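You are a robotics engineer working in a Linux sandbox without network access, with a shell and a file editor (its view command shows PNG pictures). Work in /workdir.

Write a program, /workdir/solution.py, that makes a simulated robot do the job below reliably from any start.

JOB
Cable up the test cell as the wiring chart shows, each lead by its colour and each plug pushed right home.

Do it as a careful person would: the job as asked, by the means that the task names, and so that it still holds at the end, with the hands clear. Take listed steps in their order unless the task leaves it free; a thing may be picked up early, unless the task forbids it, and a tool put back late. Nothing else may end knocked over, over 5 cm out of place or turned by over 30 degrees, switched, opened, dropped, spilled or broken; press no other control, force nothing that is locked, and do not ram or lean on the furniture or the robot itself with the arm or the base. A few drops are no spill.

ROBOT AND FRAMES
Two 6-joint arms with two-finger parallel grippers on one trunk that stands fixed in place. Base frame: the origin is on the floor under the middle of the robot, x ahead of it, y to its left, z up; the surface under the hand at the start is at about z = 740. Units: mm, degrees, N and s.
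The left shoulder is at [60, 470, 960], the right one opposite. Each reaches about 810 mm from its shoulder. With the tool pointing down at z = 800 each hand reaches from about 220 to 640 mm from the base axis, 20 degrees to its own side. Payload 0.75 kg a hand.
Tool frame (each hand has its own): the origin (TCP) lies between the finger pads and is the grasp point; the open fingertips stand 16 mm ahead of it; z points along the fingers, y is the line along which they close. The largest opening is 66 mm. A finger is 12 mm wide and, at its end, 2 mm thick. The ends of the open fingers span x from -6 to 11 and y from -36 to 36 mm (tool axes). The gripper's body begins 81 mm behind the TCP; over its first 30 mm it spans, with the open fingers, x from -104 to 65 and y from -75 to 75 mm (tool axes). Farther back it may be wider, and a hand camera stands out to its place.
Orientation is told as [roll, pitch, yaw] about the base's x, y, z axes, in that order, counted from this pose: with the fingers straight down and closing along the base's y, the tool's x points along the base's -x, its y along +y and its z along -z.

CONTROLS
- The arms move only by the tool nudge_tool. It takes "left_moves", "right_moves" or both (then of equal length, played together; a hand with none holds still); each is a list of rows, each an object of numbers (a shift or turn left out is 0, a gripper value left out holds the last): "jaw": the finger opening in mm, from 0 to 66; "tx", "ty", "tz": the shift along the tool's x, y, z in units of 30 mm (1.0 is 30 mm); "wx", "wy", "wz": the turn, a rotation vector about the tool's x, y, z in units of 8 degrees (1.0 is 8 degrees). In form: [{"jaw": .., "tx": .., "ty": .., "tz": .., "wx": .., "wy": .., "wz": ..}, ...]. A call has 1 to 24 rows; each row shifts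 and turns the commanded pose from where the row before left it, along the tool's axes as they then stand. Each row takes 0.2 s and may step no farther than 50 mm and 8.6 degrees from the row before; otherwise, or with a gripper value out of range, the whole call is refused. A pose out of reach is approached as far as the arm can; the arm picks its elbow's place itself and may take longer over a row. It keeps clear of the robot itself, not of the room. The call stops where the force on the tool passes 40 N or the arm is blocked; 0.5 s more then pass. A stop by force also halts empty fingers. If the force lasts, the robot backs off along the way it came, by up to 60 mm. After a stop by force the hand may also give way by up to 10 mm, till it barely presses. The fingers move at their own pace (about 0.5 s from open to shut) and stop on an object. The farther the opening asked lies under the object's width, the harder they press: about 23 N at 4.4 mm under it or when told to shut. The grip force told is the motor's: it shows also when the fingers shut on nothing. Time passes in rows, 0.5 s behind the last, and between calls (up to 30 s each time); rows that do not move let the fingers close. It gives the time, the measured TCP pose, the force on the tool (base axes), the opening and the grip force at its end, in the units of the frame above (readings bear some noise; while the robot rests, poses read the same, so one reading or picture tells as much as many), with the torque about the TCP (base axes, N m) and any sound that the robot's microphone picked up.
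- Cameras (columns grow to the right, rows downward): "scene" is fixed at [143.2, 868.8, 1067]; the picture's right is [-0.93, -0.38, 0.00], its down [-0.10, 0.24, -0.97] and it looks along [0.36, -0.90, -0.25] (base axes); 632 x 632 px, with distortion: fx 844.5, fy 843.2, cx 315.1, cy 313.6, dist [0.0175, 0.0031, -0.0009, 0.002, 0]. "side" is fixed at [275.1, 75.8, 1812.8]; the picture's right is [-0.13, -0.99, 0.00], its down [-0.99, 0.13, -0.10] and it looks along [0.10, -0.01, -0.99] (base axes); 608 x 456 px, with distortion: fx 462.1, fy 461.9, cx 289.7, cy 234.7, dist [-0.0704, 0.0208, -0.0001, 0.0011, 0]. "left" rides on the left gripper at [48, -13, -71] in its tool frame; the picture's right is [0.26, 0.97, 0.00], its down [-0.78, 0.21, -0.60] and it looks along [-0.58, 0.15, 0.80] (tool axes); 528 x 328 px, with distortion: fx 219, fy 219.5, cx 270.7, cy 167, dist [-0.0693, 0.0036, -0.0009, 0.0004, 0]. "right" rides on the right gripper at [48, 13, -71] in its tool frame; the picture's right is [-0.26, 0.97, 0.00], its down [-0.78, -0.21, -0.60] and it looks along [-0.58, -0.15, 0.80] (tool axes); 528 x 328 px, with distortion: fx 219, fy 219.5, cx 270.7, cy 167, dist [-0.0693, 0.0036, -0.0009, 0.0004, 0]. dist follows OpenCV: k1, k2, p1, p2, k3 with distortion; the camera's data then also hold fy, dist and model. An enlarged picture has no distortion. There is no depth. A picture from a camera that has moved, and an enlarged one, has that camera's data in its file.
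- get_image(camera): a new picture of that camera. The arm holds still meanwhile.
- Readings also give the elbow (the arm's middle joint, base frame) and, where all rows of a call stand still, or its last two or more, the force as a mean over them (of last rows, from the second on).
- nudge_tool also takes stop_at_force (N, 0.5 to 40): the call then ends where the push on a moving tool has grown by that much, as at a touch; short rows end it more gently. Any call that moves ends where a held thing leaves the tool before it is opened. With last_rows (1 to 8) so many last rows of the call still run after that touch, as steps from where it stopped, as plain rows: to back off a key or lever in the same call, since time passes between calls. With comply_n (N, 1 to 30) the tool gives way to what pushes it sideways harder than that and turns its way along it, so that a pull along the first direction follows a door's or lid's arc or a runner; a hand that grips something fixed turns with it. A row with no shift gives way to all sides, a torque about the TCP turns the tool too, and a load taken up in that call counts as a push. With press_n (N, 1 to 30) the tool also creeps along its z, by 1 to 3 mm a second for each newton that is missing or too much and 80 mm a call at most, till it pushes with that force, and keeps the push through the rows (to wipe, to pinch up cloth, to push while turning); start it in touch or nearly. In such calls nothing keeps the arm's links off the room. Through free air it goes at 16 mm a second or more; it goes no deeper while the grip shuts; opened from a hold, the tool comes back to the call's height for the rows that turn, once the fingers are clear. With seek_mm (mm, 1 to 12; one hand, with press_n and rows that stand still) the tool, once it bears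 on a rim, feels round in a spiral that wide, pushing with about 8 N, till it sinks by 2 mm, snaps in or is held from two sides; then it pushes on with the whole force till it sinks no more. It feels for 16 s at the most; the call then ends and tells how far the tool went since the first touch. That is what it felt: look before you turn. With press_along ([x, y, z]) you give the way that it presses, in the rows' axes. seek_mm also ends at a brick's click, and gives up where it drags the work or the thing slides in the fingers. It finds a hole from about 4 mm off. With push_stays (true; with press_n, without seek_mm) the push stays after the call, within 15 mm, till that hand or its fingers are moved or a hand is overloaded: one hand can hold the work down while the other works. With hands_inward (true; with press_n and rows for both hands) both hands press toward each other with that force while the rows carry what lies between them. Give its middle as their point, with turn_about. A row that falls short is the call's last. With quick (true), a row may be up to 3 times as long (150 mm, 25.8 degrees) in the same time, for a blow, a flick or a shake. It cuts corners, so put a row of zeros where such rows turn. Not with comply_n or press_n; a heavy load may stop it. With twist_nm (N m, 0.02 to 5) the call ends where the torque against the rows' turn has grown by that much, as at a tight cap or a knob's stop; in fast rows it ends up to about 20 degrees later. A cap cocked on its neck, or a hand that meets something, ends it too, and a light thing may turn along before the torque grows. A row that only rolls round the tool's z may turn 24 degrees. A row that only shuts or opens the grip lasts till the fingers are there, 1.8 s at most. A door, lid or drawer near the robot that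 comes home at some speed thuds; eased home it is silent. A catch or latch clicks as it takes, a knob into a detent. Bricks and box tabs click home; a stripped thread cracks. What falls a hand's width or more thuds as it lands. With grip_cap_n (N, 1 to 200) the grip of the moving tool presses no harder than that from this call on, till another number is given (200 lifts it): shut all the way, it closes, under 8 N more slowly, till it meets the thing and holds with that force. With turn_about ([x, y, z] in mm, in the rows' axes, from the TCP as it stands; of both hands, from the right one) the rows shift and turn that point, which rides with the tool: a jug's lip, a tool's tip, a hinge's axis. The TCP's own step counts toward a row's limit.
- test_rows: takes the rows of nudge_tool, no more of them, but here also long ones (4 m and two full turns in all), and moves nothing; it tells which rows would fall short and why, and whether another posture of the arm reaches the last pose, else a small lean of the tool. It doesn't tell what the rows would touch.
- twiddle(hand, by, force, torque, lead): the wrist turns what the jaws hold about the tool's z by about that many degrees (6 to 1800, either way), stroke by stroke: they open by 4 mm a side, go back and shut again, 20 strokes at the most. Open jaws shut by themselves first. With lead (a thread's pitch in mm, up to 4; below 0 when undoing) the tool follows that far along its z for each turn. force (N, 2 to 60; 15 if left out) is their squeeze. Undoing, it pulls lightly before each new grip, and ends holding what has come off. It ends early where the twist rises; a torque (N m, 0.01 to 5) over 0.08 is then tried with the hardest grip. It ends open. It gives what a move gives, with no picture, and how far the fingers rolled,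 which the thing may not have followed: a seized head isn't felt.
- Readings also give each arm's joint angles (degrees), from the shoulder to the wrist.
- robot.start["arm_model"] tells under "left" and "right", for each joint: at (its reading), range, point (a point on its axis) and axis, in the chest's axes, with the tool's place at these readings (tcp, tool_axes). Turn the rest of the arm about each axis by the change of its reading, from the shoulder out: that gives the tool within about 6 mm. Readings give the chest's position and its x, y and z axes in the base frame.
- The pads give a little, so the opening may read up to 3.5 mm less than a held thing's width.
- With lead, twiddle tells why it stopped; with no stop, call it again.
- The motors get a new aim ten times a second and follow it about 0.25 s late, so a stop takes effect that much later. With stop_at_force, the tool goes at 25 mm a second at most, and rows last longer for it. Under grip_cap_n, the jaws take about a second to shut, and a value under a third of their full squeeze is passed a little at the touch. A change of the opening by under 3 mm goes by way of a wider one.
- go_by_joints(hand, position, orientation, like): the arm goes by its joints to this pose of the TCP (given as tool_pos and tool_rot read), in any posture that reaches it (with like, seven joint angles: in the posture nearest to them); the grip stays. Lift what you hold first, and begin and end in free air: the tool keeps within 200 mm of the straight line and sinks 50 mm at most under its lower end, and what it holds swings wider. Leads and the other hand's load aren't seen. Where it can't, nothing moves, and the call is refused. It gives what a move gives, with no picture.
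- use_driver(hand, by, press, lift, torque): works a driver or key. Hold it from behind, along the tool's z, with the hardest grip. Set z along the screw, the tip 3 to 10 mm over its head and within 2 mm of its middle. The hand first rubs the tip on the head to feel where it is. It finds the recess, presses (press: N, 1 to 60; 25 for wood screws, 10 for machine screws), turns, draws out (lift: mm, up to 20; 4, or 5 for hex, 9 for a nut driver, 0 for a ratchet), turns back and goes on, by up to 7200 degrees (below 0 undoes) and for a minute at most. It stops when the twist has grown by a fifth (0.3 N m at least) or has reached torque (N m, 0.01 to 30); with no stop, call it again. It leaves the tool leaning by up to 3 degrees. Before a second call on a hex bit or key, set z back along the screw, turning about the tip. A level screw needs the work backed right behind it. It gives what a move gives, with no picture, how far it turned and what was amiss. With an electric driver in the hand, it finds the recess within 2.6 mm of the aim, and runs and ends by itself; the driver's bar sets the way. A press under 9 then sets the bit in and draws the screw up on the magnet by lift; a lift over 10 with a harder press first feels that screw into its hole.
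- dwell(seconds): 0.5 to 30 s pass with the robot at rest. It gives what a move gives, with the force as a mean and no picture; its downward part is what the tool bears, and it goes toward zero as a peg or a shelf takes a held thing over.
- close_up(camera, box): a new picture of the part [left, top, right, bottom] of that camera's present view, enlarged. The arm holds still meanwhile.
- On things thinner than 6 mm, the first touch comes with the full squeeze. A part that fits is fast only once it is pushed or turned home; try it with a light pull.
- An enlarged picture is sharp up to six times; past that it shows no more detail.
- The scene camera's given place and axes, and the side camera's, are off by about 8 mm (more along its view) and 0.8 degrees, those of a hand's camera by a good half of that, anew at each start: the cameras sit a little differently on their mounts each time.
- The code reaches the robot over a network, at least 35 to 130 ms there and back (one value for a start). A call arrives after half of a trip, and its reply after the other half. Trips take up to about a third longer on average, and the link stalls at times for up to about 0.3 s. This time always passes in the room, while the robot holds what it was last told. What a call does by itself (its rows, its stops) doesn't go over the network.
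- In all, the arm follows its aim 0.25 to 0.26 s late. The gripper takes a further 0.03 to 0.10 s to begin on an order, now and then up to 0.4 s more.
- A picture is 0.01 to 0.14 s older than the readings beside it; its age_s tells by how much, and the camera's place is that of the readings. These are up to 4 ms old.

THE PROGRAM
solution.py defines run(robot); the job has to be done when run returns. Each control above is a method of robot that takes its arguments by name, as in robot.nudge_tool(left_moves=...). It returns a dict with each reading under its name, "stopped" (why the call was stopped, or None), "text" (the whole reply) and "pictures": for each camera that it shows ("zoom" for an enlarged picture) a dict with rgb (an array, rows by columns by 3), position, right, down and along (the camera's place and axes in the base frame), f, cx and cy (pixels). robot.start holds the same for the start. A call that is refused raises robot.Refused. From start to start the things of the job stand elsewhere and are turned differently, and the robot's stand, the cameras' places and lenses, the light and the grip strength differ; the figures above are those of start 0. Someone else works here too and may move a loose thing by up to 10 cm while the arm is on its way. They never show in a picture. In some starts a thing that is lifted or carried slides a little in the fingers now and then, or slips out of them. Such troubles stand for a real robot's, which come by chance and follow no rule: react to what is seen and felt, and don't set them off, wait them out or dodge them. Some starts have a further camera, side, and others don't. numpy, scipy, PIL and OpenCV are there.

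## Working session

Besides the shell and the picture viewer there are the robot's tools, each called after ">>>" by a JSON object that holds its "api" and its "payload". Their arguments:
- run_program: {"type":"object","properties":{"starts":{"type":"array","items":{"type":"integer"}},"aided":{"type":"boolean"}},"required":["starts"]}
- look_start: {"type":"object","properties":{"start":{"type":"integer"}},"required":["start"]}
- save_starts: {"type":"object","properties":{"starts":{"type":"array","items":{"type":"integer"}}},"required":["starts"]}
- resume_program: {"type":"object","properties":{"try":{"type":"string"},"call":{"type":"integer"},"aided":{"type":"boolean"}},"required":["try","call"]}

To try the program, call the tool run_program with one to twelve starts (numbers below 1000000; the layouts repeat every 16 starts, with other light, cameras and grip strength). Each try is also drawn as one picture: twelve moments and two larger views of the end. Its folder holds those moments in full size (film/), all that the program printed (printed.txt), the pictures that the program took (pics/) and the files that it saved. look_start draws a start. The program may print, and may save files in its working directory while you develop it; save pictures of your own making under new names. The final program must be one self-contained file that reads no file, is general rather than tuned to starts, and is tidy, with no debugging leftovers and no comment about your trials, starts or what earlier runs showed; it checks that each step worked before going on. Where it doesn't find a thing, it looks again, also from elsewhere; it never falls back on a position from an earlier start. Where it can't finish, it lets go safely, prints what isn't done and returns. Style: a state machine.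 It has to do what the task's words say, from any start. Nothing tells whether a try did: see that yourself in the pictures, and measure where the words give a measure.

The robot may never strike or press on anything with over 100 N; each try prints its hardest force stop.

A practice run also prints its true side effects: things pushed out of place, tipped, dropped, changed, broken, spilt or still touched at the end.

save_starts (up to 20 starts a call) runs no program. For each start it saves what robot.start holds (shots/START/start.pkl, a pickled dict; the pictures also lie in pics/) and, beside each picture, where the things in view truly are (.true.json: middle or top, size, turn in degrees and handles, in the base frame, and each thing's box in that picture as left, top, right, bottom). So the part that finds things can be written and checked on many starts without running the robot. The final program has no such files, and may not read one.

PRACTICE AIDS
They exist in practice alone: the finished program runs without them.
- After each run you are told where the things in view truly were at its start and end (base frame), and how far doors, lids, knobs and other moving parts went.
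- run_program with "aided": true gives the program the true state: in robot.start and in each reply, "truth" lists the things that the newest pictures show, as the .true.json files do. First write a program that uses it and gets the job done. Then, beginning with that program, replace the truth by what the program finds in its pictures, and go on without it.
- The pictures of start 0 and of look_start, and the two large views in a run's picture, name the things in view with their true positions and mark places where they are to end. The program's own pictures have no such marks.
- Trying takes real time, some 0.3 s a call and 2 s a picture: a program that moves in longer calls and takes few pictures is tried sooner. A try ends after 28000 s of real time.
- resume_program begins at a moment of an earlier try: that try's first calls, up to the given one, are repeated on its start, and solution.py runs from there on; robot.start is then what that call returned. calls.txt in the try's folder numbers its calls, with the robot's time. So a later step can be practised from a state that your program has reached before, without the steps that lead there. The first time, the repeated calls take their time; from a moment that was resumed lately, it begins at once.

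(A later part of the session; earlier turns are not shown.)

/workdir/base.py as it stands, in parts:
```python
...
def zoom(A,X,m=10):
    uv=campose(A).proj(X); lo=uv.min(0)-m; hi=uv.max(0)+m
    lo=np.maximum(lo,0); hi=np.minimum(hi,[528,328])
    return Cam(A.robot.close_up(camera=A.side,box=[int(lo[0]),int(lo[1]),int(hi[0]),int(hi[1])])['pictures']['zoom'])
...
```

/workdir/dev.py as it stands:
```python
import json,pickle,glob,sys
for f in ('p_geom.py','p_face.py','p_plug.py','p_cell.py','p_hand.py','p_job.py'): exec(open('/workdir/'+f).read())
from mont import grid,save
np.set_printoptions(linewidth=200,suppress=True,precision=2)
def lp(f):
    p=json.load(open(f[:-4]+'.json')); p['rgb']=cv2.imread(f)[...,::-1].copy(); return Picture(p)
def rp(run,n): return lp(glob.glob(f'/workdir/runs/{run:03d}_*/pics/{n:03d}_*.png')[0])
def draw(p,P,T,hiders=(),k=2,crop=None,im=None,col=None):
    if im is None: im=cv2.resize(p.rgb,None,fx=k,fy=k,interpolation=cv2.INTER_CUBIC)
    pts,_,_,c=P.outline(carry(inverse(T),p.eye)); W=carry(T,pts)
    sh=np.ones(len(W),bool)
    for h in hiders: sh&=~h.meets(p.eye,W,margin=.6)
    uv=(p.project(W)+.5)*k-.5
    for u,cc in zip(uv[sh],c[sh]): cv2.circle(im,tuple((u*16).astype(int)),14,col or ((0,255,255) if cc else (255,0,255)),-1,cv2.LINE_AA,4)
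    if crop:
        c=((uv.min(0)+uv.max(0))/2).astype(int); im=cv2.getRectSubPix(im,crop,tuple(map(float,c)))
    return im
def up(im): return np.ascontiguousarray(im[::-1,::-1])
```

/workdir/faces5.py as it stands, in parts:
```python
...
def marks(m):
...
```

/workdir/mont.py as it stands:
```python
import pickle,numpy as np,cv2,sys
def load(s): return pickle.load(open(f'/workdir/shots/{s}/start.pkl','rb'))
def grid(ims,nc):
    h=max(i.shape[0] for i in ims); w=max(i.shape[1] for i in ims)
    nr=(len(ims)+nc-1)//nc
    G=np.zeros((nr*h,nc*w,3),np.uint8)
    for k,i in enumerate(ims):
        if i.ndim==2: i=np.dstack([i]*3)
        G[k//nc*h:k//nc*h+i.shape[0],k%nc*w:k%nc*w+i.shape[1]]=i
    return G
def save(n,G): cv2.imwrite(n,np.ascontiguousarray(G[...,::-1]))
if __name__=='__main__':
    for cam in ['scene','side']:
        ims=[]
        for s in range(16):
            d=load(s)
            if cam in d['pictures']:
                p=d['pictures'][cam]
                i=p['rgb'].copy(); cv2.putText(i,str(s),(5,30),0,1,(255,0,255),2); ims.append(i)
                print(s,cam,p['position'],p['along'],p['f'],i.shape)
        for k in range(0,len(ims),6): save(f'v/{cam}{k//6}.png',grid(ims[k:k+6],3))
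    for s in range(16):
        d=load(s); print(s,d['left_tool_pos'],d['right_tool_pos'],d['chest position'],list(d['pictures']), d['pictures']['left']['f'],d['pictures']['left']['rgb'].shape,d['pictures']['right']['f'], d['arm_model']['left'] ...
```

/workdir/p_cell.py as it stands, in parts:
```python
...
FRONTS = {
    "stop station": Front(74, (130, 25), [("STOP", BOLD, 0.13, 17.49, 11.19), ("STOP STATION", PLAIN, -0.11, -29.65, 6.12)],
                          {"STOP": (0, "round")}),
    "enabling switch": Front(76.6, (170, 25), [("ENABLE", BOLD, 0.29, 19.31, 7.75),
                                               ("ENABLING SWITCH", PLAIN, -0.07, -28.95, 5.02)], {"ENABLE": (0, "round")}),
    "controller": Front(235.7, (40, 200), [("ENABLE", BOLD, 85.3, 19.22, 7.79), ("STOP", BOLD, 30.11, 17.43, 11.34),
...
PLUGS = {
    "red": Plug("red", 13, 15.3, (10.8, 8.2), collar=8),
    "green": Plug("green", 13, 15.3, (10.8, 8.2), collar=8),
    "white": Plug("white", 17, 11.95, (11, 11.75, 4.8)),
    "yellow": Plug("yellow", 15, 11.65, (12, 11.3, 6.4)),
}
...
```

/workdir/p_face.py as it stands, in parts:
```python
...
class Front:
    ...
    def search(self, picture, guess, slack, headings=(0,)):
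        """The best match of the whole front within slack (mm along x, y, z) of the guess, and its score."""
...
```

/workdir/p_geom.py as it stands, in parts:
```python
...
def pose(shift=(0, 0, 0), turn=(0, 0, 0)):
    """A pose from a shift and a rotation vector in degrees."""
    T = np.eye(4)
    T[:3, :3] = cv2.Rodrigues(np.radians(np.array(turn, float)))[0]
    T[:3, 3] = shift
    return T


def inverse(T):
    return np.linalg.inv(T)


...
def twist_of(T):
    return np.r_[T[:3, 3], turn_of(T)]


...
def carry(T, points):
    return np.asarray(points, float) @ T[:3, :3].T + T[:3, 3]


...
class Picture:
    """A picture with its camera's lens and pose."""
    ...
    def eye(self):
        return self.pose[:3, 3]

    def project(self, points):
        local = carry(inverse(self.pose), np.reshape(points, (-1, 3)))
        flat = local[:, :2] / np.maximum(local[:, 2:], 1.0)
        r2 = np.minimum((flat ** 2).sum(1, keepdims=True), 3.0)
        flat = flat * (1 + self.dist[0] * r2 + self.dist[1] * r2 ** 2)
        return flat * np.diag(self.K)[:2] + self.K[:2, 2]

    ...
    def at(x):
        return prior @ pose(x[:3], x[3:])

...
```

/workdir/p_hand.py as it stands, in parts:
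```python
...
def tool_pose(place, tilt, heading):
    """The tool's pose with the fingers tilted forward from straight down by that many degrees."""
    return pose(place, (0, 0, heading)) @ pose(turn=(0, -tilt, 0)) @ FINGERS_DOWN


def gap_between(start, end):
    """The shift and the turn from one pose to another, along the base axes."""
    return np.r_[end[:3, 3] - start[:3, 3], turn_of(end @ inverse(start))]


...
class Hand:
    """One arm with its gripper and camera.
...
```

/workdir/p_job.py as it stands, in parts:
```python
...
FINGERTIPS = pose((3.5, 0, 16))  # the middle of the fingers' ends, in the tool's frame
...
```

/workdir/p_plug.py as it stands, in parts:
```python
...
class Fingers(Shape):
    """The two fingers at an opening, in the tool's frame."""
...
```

```bash
cd /workdir; cat > reach1.py <<'E'
exec(open('dev.py').read())
out={}
for s in range(16):
    d=pickle.load(open(f'shots/{s}/start.pkl','rb'))
    p=Picture(d['pictures']['scene'])
    plugs={}
    for f in glob.glob(f'shots/{s}/pics/*.true.json'):
        for t in json.load(open(f))['things']:
            if 'plug' in t['name']: plugs[(t['name'].split()[0],tuple(t['centre']))]=t['yaw']+90
    out[s]=dict(plugs=plugs,sh=d['arm_model']['left']['point'][1],shr=d['arm_model']['right']['point'][1],chest=d['chest position'])
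    print(s,d['chest position'],d['arm_model']['left']['point'][1],list(d['pictures']),np.round(p.eye))
    print('   ',[(c,int(x[0]),int(x[1]),int(h)) for (c,x),h in sorted(plugs.items())])
pickle.dump(out,open('layouts.pkl','wb'))
E
python reach1.py
```

```text
0 [-0.2, -0.1, 960.0] [60.0, 470.0, 0.0] ['scene', 'right', 'left', 'side'] [ 143.  869. 1067.]
    [('green', 464, 88, -24), ('green', 500, 170, -24), ('red', 429, 246, -40), ('red', 487, 315, -40), ('white', 441, -85, -16), ('white', 466, 1, -16), ('yellow', 355, -299, -38), ('yellow', 410, -228, -38)]
1 [0.0, 0.1, 960.3] [60.0, 470.0, 0.0] ['scene', 'right', 'left', 'side'] [ 695.  461. 1668.]
    [('green', 459, 75, 2), ('green', 463, -15, 2), ('red', 334, 275, -44), ('red', 395, 338, -44), ('white', 428, -208, -6), ('white', 428, -119, 1), ('yellow', 427, -261, -1), ('yellow', 427, -171, 0)]
2 [0.1, 0.0, 960.2] [60.0, 470.0, 0.0] ['scene', 'right', 'left', 'side'] [ 345.  764. 1462.]
    [('green', 438, 62, -10), ('green', 454, 146, -10), ('red', 465, 329, 24), ('red', 502, 247, 24), ('white', 412, -94, -30), ('white', 457, -16, -30), ('yellow', 406, -255, -21), ('yellow', 439, -171, -21)]
3 [0.1, 0.2, 960.0] [60.0, 470.0, 0.0] ['scene', 'right', 'left', 'side'] [ 224.  700. 1470.]
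    [('green', 454, 109, -1), ('green', 455, 199, -1), ('red', 430, 270, -33), ('red', 479, 345, -33), ('white', 373, 18, 15), ('white', 396, -69, 15), ('yellow', 378, -251, 22), ('yellow', 411, -334, 22)]
4 [-0.1, 0.1, 960.0] [60.0, 470.0, 0.0] ['scene', 'right', 'left', 'side'] [ 324.  779. 1427.]
    [('green', 385, 99, 10), ('green', 395, 10, 14), ('red', 484, 192, -8), ('red', 497, 281, -8), ('white', 463, -59, 7), ('white', 473, -148, 6), ('yellow', 410, -282, -14), ('yellow', 429, -193, -12)]
5 [-0.1, -0.0, 959.9] [60.0, 470.0, 0.0] ['scene', 'right', 'left', 'side'] [ 130. -680. 1472.]
    [('green', 397, 80, -27), ('green', 432, 163, -26), ('red', 457, 300, 10), ('red', 486, 213, 18), ('white', 398, 18, 14), ('white', 421, -69, 14), ('yellow', 384, -356, -38), ('yellow', 439, -285, -38)]
6 [0.2, -0.2, 960.0] [60.0, 470.0, 0.0] ['scene', 'right', 'left', 'side'] [ 245.  743. 1432.]
    [('green', 408, 79, -38), ('green', 461, 153, -37), ('red', 444, 398, 19), ('red', 474, 314, 19), ('white', 406, -199, -37), ('white', 461, -127, -37), ('yellow', 386, -350, -21), ('yellow', 419, -266, -21)]
7 [-0.0, 0.0, 960.1] [60.0, 470.0, 0.0] ['scene', 'right', 'left', 'side'] [  64. -805. 1066.]
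    [('green', 452, 186, 18), ('green', 480, 100, 18), ('red', 467, 246, -23), ('red', 503, 329, -23), ('white', 405, -199, -19), ('white', 432, -114, -18), ('yellow', 343, -327, -38), ('yellow', 398, -256, -38)]
8 [0.0, -0.1, 960.0] [60.0, 470.0, 0.0] ['scene', 'right', 'left', 'side'] [ 127.  722. 1469.]
    [('green', 435, 20, -8), ('green', 443, 109, -5), ('red', 453, 381, 5), ('red', 461, 291, 5), ('white', 427, -130, -18), ('white', 455, -45, -18), ('yellow', 378, -203, 24), ('yellow', 416, -285, 24)]
9 [-0.1, 0.0, 960.0] [60.0, 470.0, 0.0] ['scene', 'right', 'left', 'side'] [ 104.  755. 1398.]
    [('green', 444, 79, -8), ('green', 445, 169, -7), ('red', 471, 402, 24), ('red', 526, 339, 24), ('white', 439, -49, 24), ('white', 477, -131, 23), ('yellow', 395, -232, -6), ('yellow', 399, -332, -2)]
10 [0.1, -0.0, 960.0] [60.0, 470.0, 0.0] ['scene', 'right', 'left', 'side'] [ 299.  767. 1394.]
    [('green', 465, 183, 6), ('green', 474, 93, 6), ('red', 476, 392, 1), ('red', 478, 302, 1), ('white', 365, -109, -33), ('white', 413, -33, -33), ('yellow', 381, -262, 20), ('yellow', 411, -346, 20)]
11 [0.1, -0.1, 960.0] [60.0, 470.0, 0.0] ['scene', 'right', 'left', 'side'] [ 272.  721. 1453.]
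    [('green', 436, 191, 26), ('green', 476, 110, 26), ('red', 480, 357, 3), ('red', 485, 267, 3), ('white', 387, -70, 25), ('white', 425, -151, 25), ('yellow', 380, -364, -29), ('yellow', 424, -284, -32)]
12 [0.0, 0.1, 960.0] [60.0, 470.0, 0.0] ['scene', 'right', 'left', 'side'] [ 578.  546. 1632.]
    [('green', 441, 160, 6), ('green', 452, 71, 7), ('red', 359, 254, -46), ('red', 425, 316, -46), ('white', 459, -146, -5), ('white', 467, -56, -5), ('yellow', 405, -311, -2), ('yellow', 407, -221, -2)]
13 [-0.0, 0.0, 960.0] [60.0, 470.0, 0.0] ['scene', 'right', 'left', 'side'] [ 364.  738. 1438.]
    [('green', 500, 55, -7), ('green', 511, 145, -7), ('red', 407, 255, -30), ('red', 452, 333, -30), ('white', 428, -215, -29), ('white', 471, -136, -29), ('yellow', 404, -356, -1), ('yellow', 407, -266, -1)]
14 [0.1, -0.1, 960.0] [60.0, 470.0, 0.0] ['scene', 'right', 'left', 'side'] [ 243.  695. 1495.]
    [('green', 383, 49, -46), ('green', 447, 112, -46), ('red', 468, 288, -37), ('red', 523, 359, -37), ('white', 436, -213, -12), ('white', 454, -125, -12), ('yellow', 389, -393, -7), ('yellow', 400, -304, -7)]
15 [0.0, -0.2, 959.8] [60.0, 470.0, 0.0] ['scene', 'right', 'left', 'side'] [ 145.  704. 1436.]
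    [('green', 502, 57, -5), ('green', 510, 147, -7), ('red', 463, 193, -18), ('red', 486, 280, -12), ('white', 455, 13, 17), ('white', 482, -73, 17), ('yellow', 370, -336, -26), ('yellow', 409, -255, -26)]
```

```bash
cd /workdir; python - <<'E'
from mont import *
ims=[]
for s in range(16):
    d=load(s)
    if 'side' in d['pictures']:
        i=d['pictures']['side']['rgb'].copy(); cv2.putText(i,str(s),(5,30),0,1,(255,0,255),2); ims.append(i)
print(len(ims)); save('v/side.png',grid(ims[:9],3))
E
```

```text
16
```

View /workdir/v/side.png

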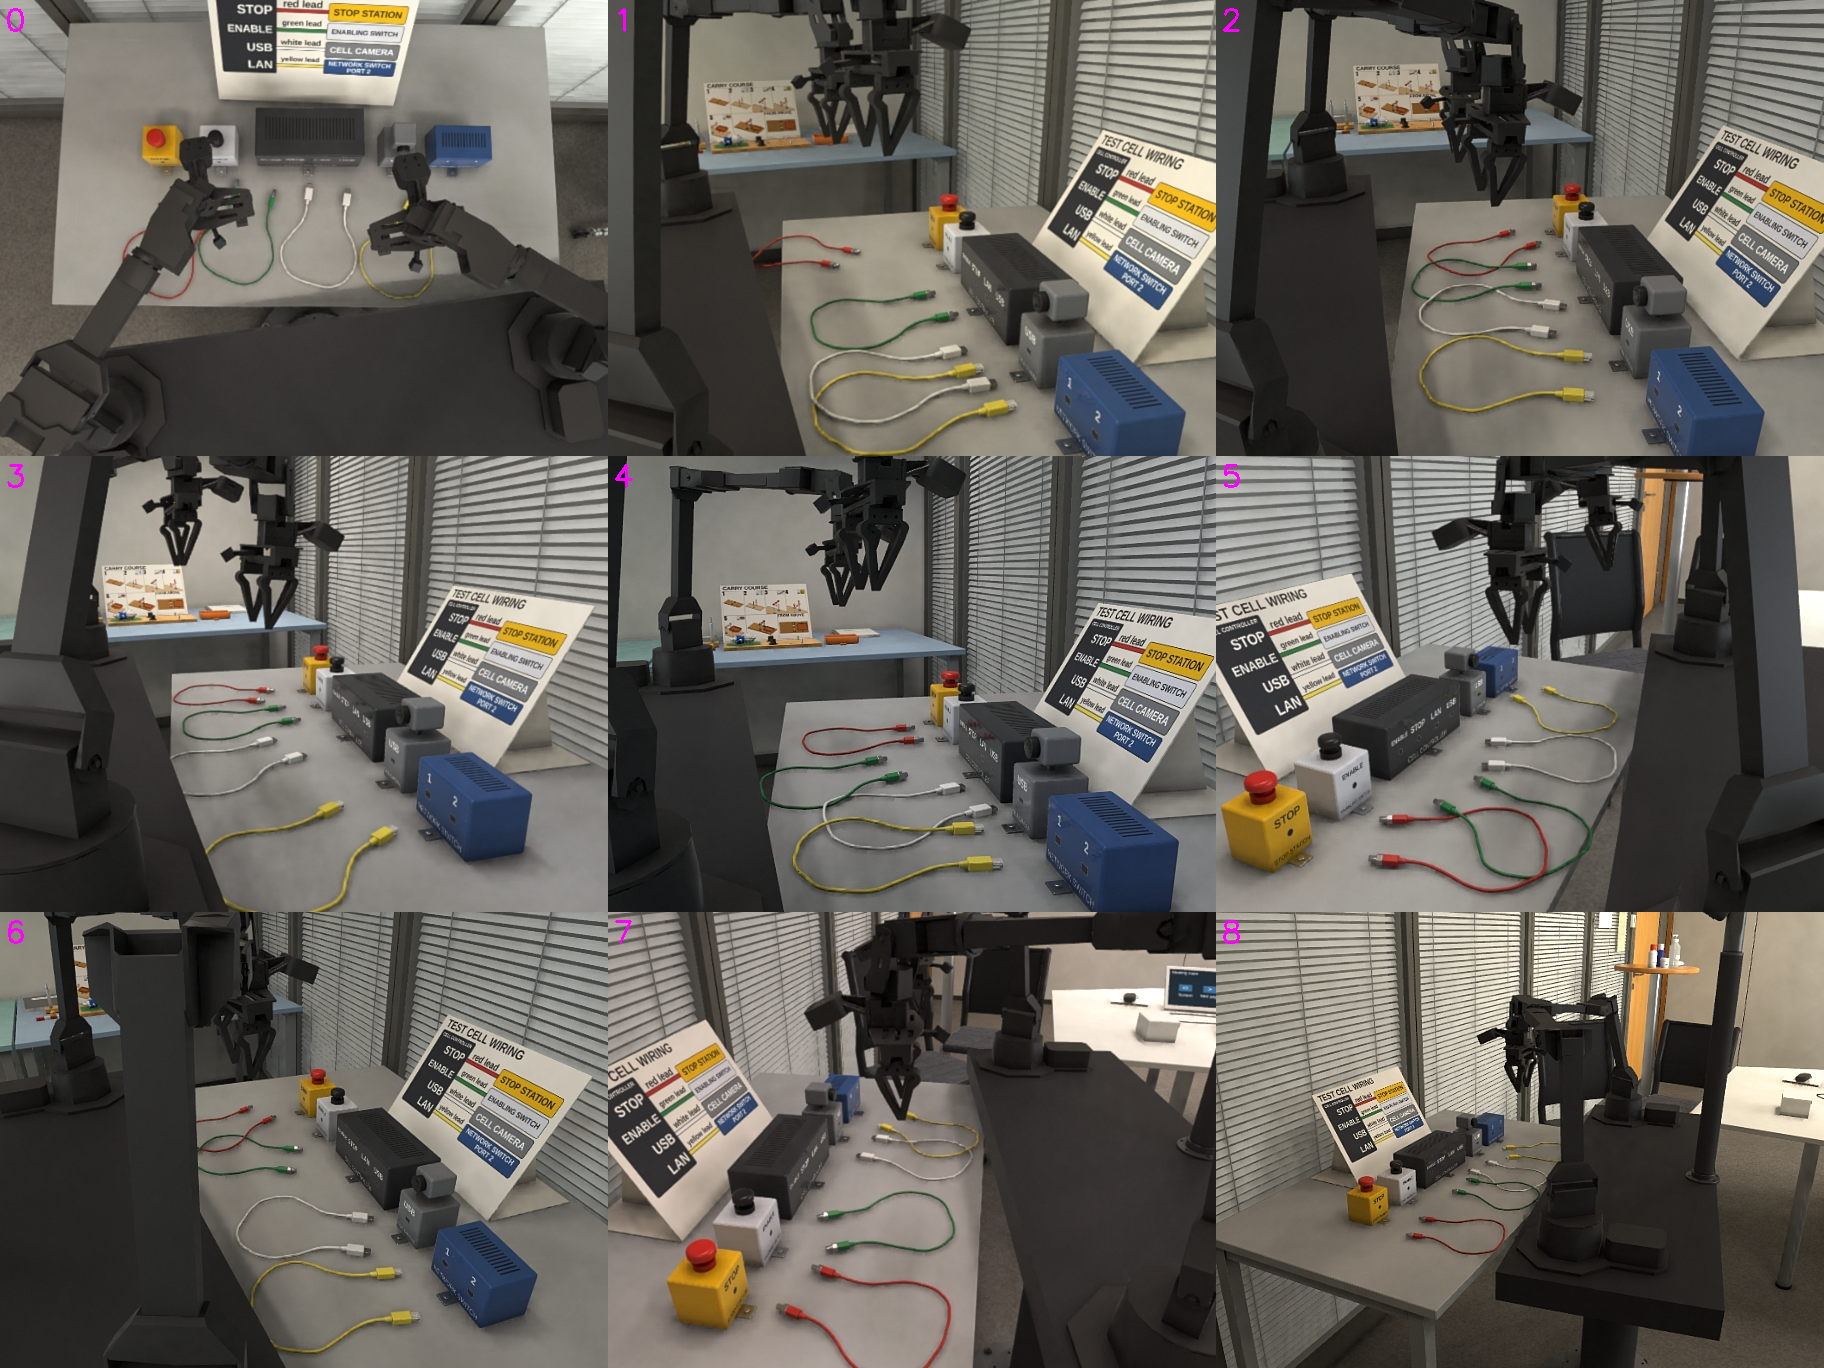

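```bash
cd /workdir; cat > reach2.py <<'E'
exec(open('dev.py').read())
out=pickle.load(open('layouts.pkl','rb'))
for s in range(16):
    d=pickle.load(open(f'shots/{s}/start.pkl','rb'))
    res=[]
    for cam in ('side','scene'):
        pd=d['pictures'][cam]; p=Picture(pd)
        p.rgb=cv2.undistort(p.rgb,p.K,p.dist); p.grey=cv2.cvtColor(p.rgb,cv2.COLOR_RGB2GRAY).astype(np.float32); p.dist*=0
        best=(0,None)
        for x in range(490,580,6):
            T,q=FRONTS['controller'].search(p,pose((x,0,780)),(0,80,6),(-12,-8,-4,0,4,8,12))
            if q>best[0]: best=(q,T)
        res.append(best); 
    print(s,[(round(q,2),twist_of(T)[[0,1,2,5]].round().tolist()) for q,T in res if T is not None])
    out[s]['ctrl']=max(res,key=lambda r:r[0])
pickle.dump(out,open('layouts.pkl','wb'))
E
time python reach2.py
```

```text
0 [(0.32, [538.0, -2.0, 786.0, -8.0]), (0.52, [534.0, -75.0, 782.0, -12.0])]
1 [(0.48, [543.0, -9.0, 774.0, -8.0]), (0.11, [502.0, 38.0, 782.0, 0.0])]
2 [(0.4, [538.0, 3.0, 784.0, -8.0]), (0.46, [522.0, 15.0, 782.0, -8.0])]
3 [(0.54, [531.0, -10.0, 780.0, -8.0]), (0.71, [539.0, 4.0, 785.0, -8.0])]
4 [(0.47, [531.0, -5.0, 774.0, -8.0]), (0.56, [537.0, -5.0, 782.0, -8.0])]
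5 [(0.65, [532.0, -1.0, 780.0, -8.0]), (0.35, [537.0, -4.0, 781.0, -8.0])]
6 [(0.52, [523.0, -18.0, 781.0, -8.0]), (0.54, [520.0, 0.0, 778.0, -8.0])]
7 [(0.47, [532.0, 0.0, 779.0, -8.0]), (0.63, [532.0, 2.0, 785.0, -8.0])]
8 [(0.53, [564.0, -28.0, 786.0, -8.0]), (0.68, [514.0, 3.0, 776.0, -8.0])]
9 [(0.5, [525.0, -6.0, 780.0, -8.0]), (0.67, [533.0, 6.0, 783.0, -8.0])]
10 [(0.53, [545.0, 9.0, 775.0, -8.0]), (0.63, [537.0, -10.0, 774.0, -8.0])]
11 [(0.43, [536.0, -17.0, 778.0, -8.0]), (0.62, [543.0, -7.0, 776.0, -8.0])]
12 [(0.41, [531.0, -6.0, 782.0, -8.0]), (0.1, [492.0, 56.0, 786.0, 4.0])]
13 [(0.59, [532.0, -3.0, 785.0, -8.0]), (0.46, [525.0, -8.0, 780.0, -8.0])]
14 [(0.61, [536.0, -13.0, 778.0, -8.0]), (0.38, [518.0, 29.0, 776.0, -8.0])]
15 [(0.44, [546.0, 11.0, 775.0, -8.0]), (0.6, [526.0, -1.0, 780.0, -8.0])]
real	0m41.612s
user	0m41.698s
sys	0m0.364s
```

```bash
cd /workdir; cat > reach3.py <<'E'
exec(open('dev.py').read())
out=pickle.load(open('layouts.pkl','rb'))
d=pickle.load(open(f'shots/0/start.pkl','rb'))
class R: start=d
def fk(H,q):
    T=np.eye(4);c=H.chain
    for p,a,an in zip(c['point'],c['axis'],q-np.array(c['at'])):
        T=T@pose(p,np.multiply(a,an))@pose(np.negative(p))
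    E=pose(c['tcp']); u,_,v=np.linalg.svd(np.array(c['tool_axes']).T); E[:3,:3]=u@v
    return pose(d['chest position'])@T@E
def ik(H,T):
    q=np.array(H.chain['at']);m=[0,1,3,4,5,6]
    lo,hi=np.array(H.chain['range'])[m].T
    def e(x):
        q[m]=x; return gap_between(fk(H,q),T)*(1,1,1,3,3,3)
    r=least_squares(e,q[m].copy(),bounds=(lo,hi)); return r.x,np.linalg.norm(r.fun)
row=pose((532,-6,780),(0,0,-8))
Hs={s:Hand(R,s) for s in('left','right')}
for n,y,side in (('stop',334,'left'),('enable',205,'left'),('cEN',85,'left'),('cSTOP',30,'left'),('cLAN',-30,'right'),('cUSB',-85,'right'),('cam',-200,'right'),('sw',-377,'right')):
    for t in (15,25,35):
        T=row@pose((0,y,0))@tool_pose((-18,0,-3),t,0)@inverse(FINGERTIPS)
        print(n,side,t,*ik(Hs[side],T))
print()
for s in range(16):
    for (c,x),h in sorted(out[s]['plugs'].items()):
        if abs(x[1])>110: continue
        r=[]
        for side in Hs:
            for t in (15,25,35):
                T=pose((x[0],x[1],746),(0,0,h))@tool_pose((-4.5,0,-2),t,0)@inverse(FINGERTIPS)
                q,e=ik(Hs[side],T); r.append(f'{q[1]:.0f}/{q[2]:.0f}'+('!' if e>.5 else ' '))
        print(s,c,x[:2],h,r[:3],r[3:])
E
time python reach3.py
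```

```text
stop left 15 [16.78 36.83 89.59 -3.6  38.85 11.25] 4.4421639421649795e-13
stop left 25 [ 17.5   33.21  99.72 -10.36  22.75  18.15] 1.6691095721538822e-13
stop left 35 [ 18.27  31.49 108.24 -45.68   8.2   53.79] 1.1458772728376102e-13
enable left 15 [31.4  42.72 78.08 -8.23 45.72 28.41] 2.3534203440547255e-13
enable left 25 [ 33.12  38.8   88.65 -20.17  31.28  40.41] 6.247218164782346e-13
enable left 35 [ 34.92  36.82  97.25 -47.99  20.43  68.69] 1.8282099609528838e-13
cEN left 15 [42.67 54.91 54.02 -9.85 59.05 38.82] 3.6691868155972563e-13
cEN left 25 [ 44.84  49.53  67.28 -21.06  44.74  49.44] 4.41652336570572e-12
cEN left 35 [ 47.06  46.7   77.02 -39.71  34.4   68.01] 5.957483173115092e-13
cSTOP left 15 [47.02 66.57 30.76 -9.88 71.21 41.23] 2.658667062120035e-13
cSTOP left 25 [ 49.28  57.6   51.14 -20.19  53.73  50.74] 1.6084511523906015e-11
cSTOP left 35 [ 51.56  53.59  63.01 -35.82  42.42  65.94] 1.2057732645082027e-13
cLAN right 15 [ 48.12  66.64  30.65 -12.83  74.62  58.61] 2.571631551261601e-13
cLAN right 25 [ 51.05  60.03  46.3  -24.09  62.42  68.17] 2.624994521084807e-13
cLAN right 35 [ 53.93  57.34  55.43 -37.81  55.55  80.6 ] 1.0759518518810153e-11
cUSB right 15 [ 44.93  52.05  59.72 -13.77  59.82  58.97] 1.6320260226572256e-13
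cUSB right 25 [ 47.99  48.84  68.68 -26.71  51.09  70.84] 2.2473581825018337e-11
cUSB right 35 [ 51.04  47.54  75.35 -42.92  46.17  86.54] 8.837973361479023e-12
cam right 15 [ 36.36  36.27  90.69 -15.26  43.26  54.57] 2.13486432378744e-13
cam right 25 [ 39.6   34.15  97.89 -32.82  35.08  72.58] 1.2361696061957408e-13
cam right 35 [ 42.92  33.7  103.71 -56.99  32.03  97.76] 1.7268776721781535e-13
sw right 15 [ 16.03  22.43 117.12 -13.21  27.37  35.04] 2.3760769641325916e-13
sw right 25 [ 18.53  20.46 124.71 -42.16  16.3   65.3 ] 1.6400363826007247e-13
sw right 35 [  21.3    20.54  131.23 -100.58   16.57  125.69] 2.6439530103424676e-13

0 green (464.0, 88.0) -24.0 ['46/79 ', '42/89 ', '41/98 '] ['70/30!', '70/32!', '70/35!']
0 white (441.0, -85.0) -16.0 ['70/30!', '70/33!', '67/43 '] ['48/74 ', '48/79 ', '48/82 ']
0 white (466.0, 1.0) -16.0 ['61/49 ', '55/63 ', '53/73 '] ['70/30!', '67/38 ', '66/44 ']
1 green (459.0, 75.0) 2.0 ['50/71 ', '47/79 ', '47/85 '] ['70/30!', '70/33!', '70/36!']
1 green (463.0, -15.0) 2.0 ['70/30 ', '64/45 ', '61/54 '] ['60/51 ', '56/61 ', '54/69 ']
2 green (438.0, 62.0) -10.0 ['48/76 ', '45/85 ', '44/91 '] ['70/30!', '70/32!', '70/36!']
2 white (412.0, -94.0) -30.0 ['70/30!', '66/41 ', '60/57 '] ['46/78 ', '47/79 ', '50/79 ']
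2 white (457.0, -16.0) -30.0 ['61/48 ', '55/64 ', '51/75 '] ['69/33 ', '69/35 ', '70/36!']
3 green (454.0, 109.0) -1.0 ['44/82 ', '42/90 ', '42/95 '] ['70/31!', '70/33!', '70/36!']
3 white (373.0, 18.0) 15.0 ['51/68 ', '51/71 ', '53/72 '] ['53/65 ', '50/75 ', '48/81 ']
3 white (396.0, -69.0) 15.0 ['70/30!', '70/32!', '70/36!'] ['42/87 ', '40/95 ', '39/101 ']
4 green (385.0, 99.0) 10.0 ['40/91 ', '40/95 ', '41/97 '] ['70/30!', '70/33!', '67/42 ']
4 green (395.0, 10.0) 14.0 ['55/61 ', '54/65 ', '55/67 '] ['54/63 ', '50/73 ', '49/80 ']
4 white (463.0, -59.0) 7.0 ['70/30!', '70/33!', '70/36!'] ['51/68 ', '48/78 ', '47/85 ']
5 green (397.0, 80.0) -27.0 ['40/91 ', '37/100 ', '36/108 '] ['70/30!', '70/32!', '70/35!']
5 white (398.0, 18.0) 14.0 ['54/63 ', '53/67 ', '54/69 '] ['55/60 ', '52/70 ', '50/77 ']
5 white (421.0, -69.0) 14.0 ['70/30!', '70/32!', '70/36!'] ['45/82 ', '42/91 ', '41/97 ']
6 green (408.0, 79.0) -38.0 ['41/90 ', '37/100 ', '36/108 '] ['70/30!', '70/31!', '70/34!']
7 green (480.0, 100.0) 18.0 ['51/68 ', '50/73 ', '50/77 '] ['70/31!', '70/33!', '70/36!']
8 green (435.0, 20.0) -8.0 ['54/63 ', '51/72 ', '49/80 '] ['67/36 ', '63/46 ', '62/52 ']
8 green (443.0, 109.0) -5.0 ['43/85 ', '41/93 ', '40/99 '] ['70/31!', '70/33!', '70/36!']
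8 white (455.0, -45.0) -18.0 ['70/30!', '63/48 ', '58/60 '] ['57/57 ', '56/62 ', '56/65 ']
9 green (444.0, 79.0) -8.0 ['46/79 ', '44/87 ', '43/93 '] ['70/30!', '70/33!', '70/36!']
9 white (439.0, -49.0) 24.0 ['70/30!', '70/32!', '70/35!'] ['48/75 ', '44/85 ', '43/93 ']
10 green (474.0, 93.0) 6.0 ['50/72 ', '48/79 ', '47/84 '] ['70/31!', '70/33!', '70/36!']
10 white (365.0, -109.0) -33.0 ['70/30!', '63/47 ', '58/61 '] ['41/90 ', '42/89 ', '45/88 ']
10 white (413.0, -33.0) -33.0 ['58/55 ', '52/69 ', '49/79 '] ['57/57 ', '59/56 ', '61/54 ']
11 green (476.0, 110.0) 26.0 ['51/69 ', '51/73 ', '52/75 '] ['70/31!', '70/33!', '70/36!']
11 white (387.0, -70.0) 25.0 ['70/30!', '70/32!', '70/35!'] ['40/91 ', '38/99 ', '37/106 ']
12 green (452.0, 71.0) 7.0 ['50/70 ', '48/77 ', '48/82 '] ['70/30!', '70/33!', '70/36 ']
12 white (467.0, -56.0) -5.0 ['70/30!', '70/33!', '69/39 '] ['54/62 ', '52/70 ', '51/76 ']
13 green (500.0, 55.0) -7.0 ['57/56 ', '53/68 ', '51/76 '] ['70/31!', '70/33!', '70/36!']
14 green (383.0, 49.0) -46.0 ['42/88 ', '38/98 ', '37/107 '] ['70/30!', '70/31!', '70/34!']
15 green (502.0, 57.0) -5.0 ['58/55 ', '53/67 ', '51/75 '] ['70/31!', '70/33!', '70/36!']
15 white (455.0, 13.0) 17.0 ['64/42 ', '62/49 ', '62/53 '] ['62/46 ', '56/61 ', '53/71 ']
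15 white (482.0, -73.0) 17.0 ['70/30!', '70/32!', '70/35!'] ['51/70 ', '47/80 ', '45/89 ']
real	0m5.346s
user	0m5.492s
sys	0m0.244s
```

```bash
cd /workdir; ls runs/015_start0/pics | sed -n 9,16p; cat runs/015_start0/pics/050*.json; python - <<'E'
exec(open('dev.py').read())
L=pickle.load(open('runs/015_start0/log.pkl','rb'))
ns=sorted(L['pics']); fs=sorted(glob.glob('runs/015_start0/pics/*zoom.json'))
print(len(ns),len(fs))
steps={s[1]:s for s in L['steps']}
ref={}
for n,f in zip(ns,fs):
    if n>320: break
    j=json.load(open(f)); 
    T=pose(j['position']); u,_,v=np.linalg.svd(np.array([j['right'],j['down'],j['along']]).T); T[:3,:3]=u@v
    if n-1 in steps:
        s=steps[n-1]; M=inverse(s[4])@T
        ref.setdefault(s[0],M)
        dv=gap_between(s[4]@ref[s[0]],T)
        if np.abs(dv[:3]).max()>0.4: print(n,s[0],s[-1],dv,j.get('age_s'))
E
```

```text
003_zoom.json
003_zoom.png
006_zoom.json
006_zoom.png
007_zoom.json
007_zoom.png
009_zoom.json
009_zoom.png
{"position": [441.3, 197.1, 849.5], "right": [-0.0978, 0.9951, -0.0113], "down": [0.6182, 0.0697, 0.7829], "along": [0.7799, 0.0696, -0.6221], "f": 863.5, "cx": 383.2, "cy": -12.1, "age_s": 0.027}243 243
5 left survey [ 0.25  0.08  1.49  0.03  0.03 -0.19] 0.034
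8 left survey [ 0.51 -0.12  1.21  0.02  0.07 -0.16] 0.025
12 left survey [ 0.67 -0.22  1.05 -0.02  0.03  0.02] 0.051
14 left survey [ 0.58  0.07  0.95 -0.05  0.1  -0.07] 0.022
17 left survey [ 0.83 -0.04  0.95 -0.03 -0.08 -0.05] 0.023
19 left survey [ 0.24 -0.37  0.72 -0.05  0.11 -0.06] 0.048
22 left survey [ 0.66 -0.01  0.89 -0.04  0.03 -0.07] 0.036
24 left survey [ 0.48 -0.26  0.84 -0.09  0.02 -0.08] 0.03
27 left find [ 0.38 -0.    0.78  0.03  0.03 -0.07] 0.031
29 left grasp [ 0.36 -0.61  0.65 -0.02  0.03 -0.03] 0.021
32 left grasp [ 0.2  -0.51  0.74 -0.03  0.03 -0.06] 0.052
35 left grasp [ 0.15 -0.54  0.73  0.01 -0.   -0.06] 0.031
40 left align [ 0.42 -0.22  0.92  0.04  0.02 -0.09] 0.025
43 left align [ 0.42 -0.07  0.65 -0.03  0.02 -0.09] 0.027
45 left align [ 0.52 -0.02  0.85  0.03  0.09 -0.09] 0.041
55 left find [ 0.79 -0.23  0.83 -0.01  0.   -0.05] 0.044
57 left grasp [ 0.59  0.04  0.85 -0.11  0.03 -0.02] 0.03
59 left grasp [ 0.61 -0.21  0.67 -0.06  0.03 -0.13] 0.037
62 left grasp [ 0.17 -0.29  0.57 -0.03  0.08 -0.04] 0.035
67 left align [ 0.41 -0.58  0.81  0.01  0.01 -0.02] 0.042
70 left align [ 0.45 -0.14  1.12  0.05  0.08 -0.05] 0.048
72 left align [ 0.37 -0.35  0.76 -0.06  0.03 -0.08] 0.035
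84 left grasp [ 0.35 -1.01  0.75 -0.02  0.12 -0.02] 0.033
89 left grasp [ -614.06 -1197.77   390.01    14.64    83.49    78.83] 0.039
92 left grasp [-0.28 -0.02 20.69 -0.74 -0.75 -0.23] 0.023
98 left align [ -637.77 -1078.11   374.37    -8.27    82.72    53.16] 0.043
101 left align [-23.34   4.39  -1.02  -1.34  -3.58  -0.97] 0.048
103 left align [-36.69   4.93  -3.76  -1.18  -4.32  -0.79] 0.042
111 left align [33.33 -5.33 -0.46 -0.75  0.71 -0.43] 0.028
114 left align [-18.55   5.04   4.41   0.2    0.98   0.25] 0.05
116 left align [-29.66   4.89   3.49   0.44   0.64   0.61] 0.046
126 left find [ 171.61   74.66 -145.46    1.74    8.61    0.68] 0.049
128 left grasp [ 98.07  44.08 -32.49   1.07   1.6   30.6 ] 0.046
130 left find [ 2.2  -0.02  1.69  0.11 -0.72  0.07] 0.035
132 left grasp [ 0.84  0.25  0.44 -0.57 -1.14 -0.51] 0.038
134 left find [ 1.62 -0.39  2.21  0.22  0.26 -0.14] 0.048
136 left grasp [ 1.19 -2.69  1.41 -0.03  0.01  0.17] 0.028
142 right survey [ 159.22 -132.49  -44.02   16.61   59.7   -26.27] 0.022
145 right survey [ -51.79 -245.93  -44.21   18.49   19.48    3.98] 0.027
149 right survey [-170.92 -322.92  -35.15   13.79   -9.1   -11.95] 0.03
151 right survey [-247.13 -318.08    6.51   11.94  -19.4   -13.56] 0.04
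154 right survey [-180.21 -564.    -23.28   19.22   16.59  -10.8 ] 0.037
156 right survey [-126.44 -574.39  -24.06   14.84   18.89  -17.85] 0.047
159 right survey [-148.07 -564.33  -33.01   17.74   16.59  -16.46] 0.029
161 right survey [-175.64 -550.81  -23.56   14.49   17.89  -12.57] 0.043
164 right survey [   1.01 -281.66 -106.4     8.67   -4.27  -31.68] 0.038
166 right survey [ 148.06 -453.86  -87.24   23.54   55.51  -26.79] 0.053
169 right survey [ -47.86 -243.41  -44.07   21.2    19.2     0.11] 0.036
173 right survey [-176.61 -319.57  -30.44   14.22   -9.46  -12.07] 0.054
175 right survey [-244.49 -316.61    8.84   12.2   -19.4   -13.6 ] 0.04
178 right survey [-161.26 -573.24  -16.66   19.21   16.4   -12.68] 0.027
180 right survey [-128.43 -571.99  -25.39   14.55   18.93  -17.83] 0.031
183 right survey [-134.17 -563.95  -31.19   16.5    16.97  -16.94] 0.046
185 right survey [-122.09 -571.43  -23.23   13.58   18.61  -18.07] 0.037
188 right find [ -42.28 -354.36 -149.85   14.76   14.71  -19.94] 0.035
190 right grasp [-122.22 -485.39  -42.8    14.06   17.86  -18.28] 0.046
195 right grasp [-275.39 -535.62  156.39   16.25    9.3   -12.23] 0.054
200 right find [  16.88 -348.46 -147.87   14.58   23.45  -15.92] 0.029
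204 right grasp [-159.89 -323.78  -58.06   13.82   18.63  -14.64] 0.046
209 right grasp [-259.38 -407.22  149.19   15.4    10.71  -12.69] 0.043
212 right grasp [-164.64 -412.56   44.21   15.22   14.19  -20.15] 0.034
220 right align [ -94.3  -304.39  -23.41   14.08   17.48  -25.07] 0.049
223 right align [-127.   -432.24  -26.41   12.64   17.56  -19.  ] 0.044
225 right align [-149.58 -430.79  -27.17   11.86   16.31  -18.21] 0.05
236 right align [ -89.19 -424.82  -24.88   12.13   16.98  -18.47] 0.036
239 right align [-118.44 -429.52  -26.1    11.19   19.29  -20.53] 0.048
241 right align [-129.61 -427.04  -19.14   11.05   18.69  -20.65] 0.044
250 right align [ -66.5  -426.69  -28.69   11.9    20.88  -18.46] 0.044
253 right align [-132.81 -428.04  -37.45   12.64   18.47  -18.46] 0.033
255 right align [-143.88 -428.59  -15.29   13.71   17.6   -18.59] 0.049
266 right align [ -72.42 -428.38  -30.44   11.05   18.47  -18.79] 0.044
269 right align [-129.86 -426.92  -29.74    9.82   13.86  -20.28] 0.043
271 right align [-139.04 -424.54  -21.17    9.42   12.63  -20.55] 0.049
285 right find [  56.67 -443.26 -164.2    15.14   35.25  -17.6 ] 0.029
289 right grasp [-199.25 -243.59  -53.78   20.25   25.99   11.36] 0.035
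293 right grasp [-361.69 -228.48  151.04   18.16    9.05   12.73] 0.053
296 right grasp [-299.39 -321.24   47.85   22.13    9.83  -17.93] 0.031
302 right align [-129.08 -326.78  -34.65   16.18   13.79  -48.96] 0.056
305 right align [-107.36 -434.03  -41.8    11.34   19.98  -20.08] 0.037
307 right align [-131.21 -427.34  -41.53   10.8    18.5   -18.39] 0.054
316 right align [ -83.83 -424.94  -49.19   12.06   18.93  -15.28] 0.043
319 right align [-125.71 -423.74  -34.01   15.06   19.44  -19.08] 0.028
```

```bash
cd /workdir; ls runs/015_start0/pics | grep zoom.json | sort -n | head -30 | tr '\n' ' '; python - <<'E'
exec(open('dev.py').read())
L=pickle.load(open('runs/015_start0/log.pkl','rb'))
ns=sorted(L['pics']); fs=sorted(glob.glob('runs/015_start0/pics/*zoom.json'),key=lambda f:int(f.split('/')[-1].split('_')[0]))
print(ns[:30])
steps={s[1]:s for s in L['steps']}
ref={}
for n,f in zip(ns,fs):
    if n>320: break
    j=json.load(open(f)); 
    T=pose(j['position']); u,_,v=np.linalg.svd(np.array([j['right'],j['down'],j['along']]).T); T[:3,:3]=u@v
    if n-1 in steps:
        s=steps[n-1]; M=inverse(s[4])@T
        if n in(35,209): ref[s[0]]=M
        if s[0] not in ref: continue
        dv=gap_between(s[4]@ref[s[0]],T)
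        if np.abs(dv[:3]).max()>0.4 and n>130: print(n,s[0],s[-1],dv,j.get('age_s'))
for n,f in zip(ns,fs):
    if n in (188,190,195,200,204):
        j=json.load(open(f)); T=pose(j['position']); u,_,v=np.linalg.svd(np.array([j['right'],j['down'],j['along']]).T); T[:3,:3]=u@v
        print(n,gap_between(steps[n-1][4]@ref['right'],T))
E
```

```text
003_zoom.json 006_zoom.json 007_zoom.json 009_zoom.json 010_zoom.json 011_zoom.json 014_zoom.json 016_zoom.json 019_zoom.json 022_zoom.json 025_zoom.json 027_zoom.json 031_zoom.json 033_zoom.json 037_zoom.json 040_zoom.json 046_zoom.json 047_zoom.json 050_zoom.json 052_zoom.json 053_zoom.json 064_zoom.json 066_zoom.json 069_zoom.json 072_zoom.json 078_zoom.json 079_zoom.json 082_zoom.json 084_zoom.json 085_zoom.json [3, 5, 6, 8, 9, 10, 12, 14, 17, 19, 22, 24, 27, 29, 32, 35, 40, 41, 43, 45, 46, 55, 57, 59, 62, 67, 68, 70, 72, 73]
253 right align [-0.06  0.    0.41  0.02  0.06 -0.07] 0.038
271 right align [-0.26 -0.43  0.06 -0.01  0.06 -0.05] 0.029
285 right find [ 0.09 -0.43 -0.07  0.06 -0.04 -0.  ] 0.053
293 right grasp [ 0.55  0.17  0.05 -0.03  0.09 -0.11] 0.056
296 right grasp [ 0.42 -0.16 -0.05  0.02  0.04 -0.02] 0.024
319 right align [-0.2  -0.48 -0.05 -0.03  0.03  0.  ] 0.027
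188 [-0.19 -0.48 -0.09 -0.01  0.03 -0.07]
190 [ 0.8   0.56  2.16  0.39 -0.27 -0.02]
195 [-0.08 -0.08 -0.03 -0.04 -0.01 -0.05]
200 [-0.05 -0.24  0.25  0.    0.07 -0.05]
204 [ 0.04  0.01  0.04  0.06  0.04 -0.01]
```

```bash
cd /workdir; cat >> dev.py <<'E'
def rlog(run,start=None):
    return pickle.load(open(glob.glob(f'/workdir/runs/{run:03d}_start{"*" if start is None else start}/log.pkl')[0],'rb'))
def lpic(L,n,P=None):
    j,K,T,_=L['pics'][n]; rgb=cv2.imdecode(j,1)
    p=Picture(dict(rgb=rgb,f=K[0,0],fy=K[1,1],cx=K[0,2],cy=K[1,2],position=T[:3,3],right=T[:3,0],down=T[:3,1],along=T[:3,2]))
    if P is not None: p.pose=P
    p.n=n; return p
def label(im,t):
    im=np.ascontiguousarray(im); cv2.putText(im,str(t),(3,16),0,.55,(255,0,255),2); return im
def fitsize(im,w,h):
    k=min(w/im.shape[1],h/im.shape[0]); return cv2.resize(im,None,fx=k,fy=k,interpolation=cv2.INTER_AREA if k<1 else cv2.INTER_CUBIC)
def show(L,ns,nc=3,w=528,h=400,out='v/m.png'):
    ims=[]
    for n in ns:
        p=lpic(L,n); im=cv2.resize(p.rgb,None,fx=2,fy=2,interpolation=cv2.INTER_CUBIC); t=f'{n} {L["pics"][n][3]}'
        es=[k for tag,m,k in L['log'] if tag=='plug' and k['pic']['n']==n]
        if es:
            k=max(es,key=lambda k:k['share']); p.pose=k['pic']['pose']; im=draw(p,PLUGS[k['colour']],k['T'],Fingers(k['gap']).at(k['tool']),im=im); t+=f' {k["share"]:.2f}'
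        for k in [k for tag,m,k in L['log'] if tag=='front' and k['pic']['n']==n]:
            p.pose=k['pic']['pose']; F=FRONTS[k['name']]
            uv=(p.project(carry(k['T'],np.c_[np.zeros(len(F.marks)),F.marks[:,:2]]))+.5)*2-.5
            for i,u in enumerate(uv): cv2.circle(im,tuple(int(v) for v in np.clip(u,-1e4,1e4)),4,(0,255,0) if i in k['marks'] else (255,0,0),-1)
        ims.append(label(fitsize(up(im),w,h),t))
    save(out,grid(ims,nc))
E
python - <<'E'
exec(open('dev.py').read())
L=rlog(15)
show(L,[128,190,493,220,225,236,250,266,302,307,303,308],3)
E
```

```text
(no output)
```

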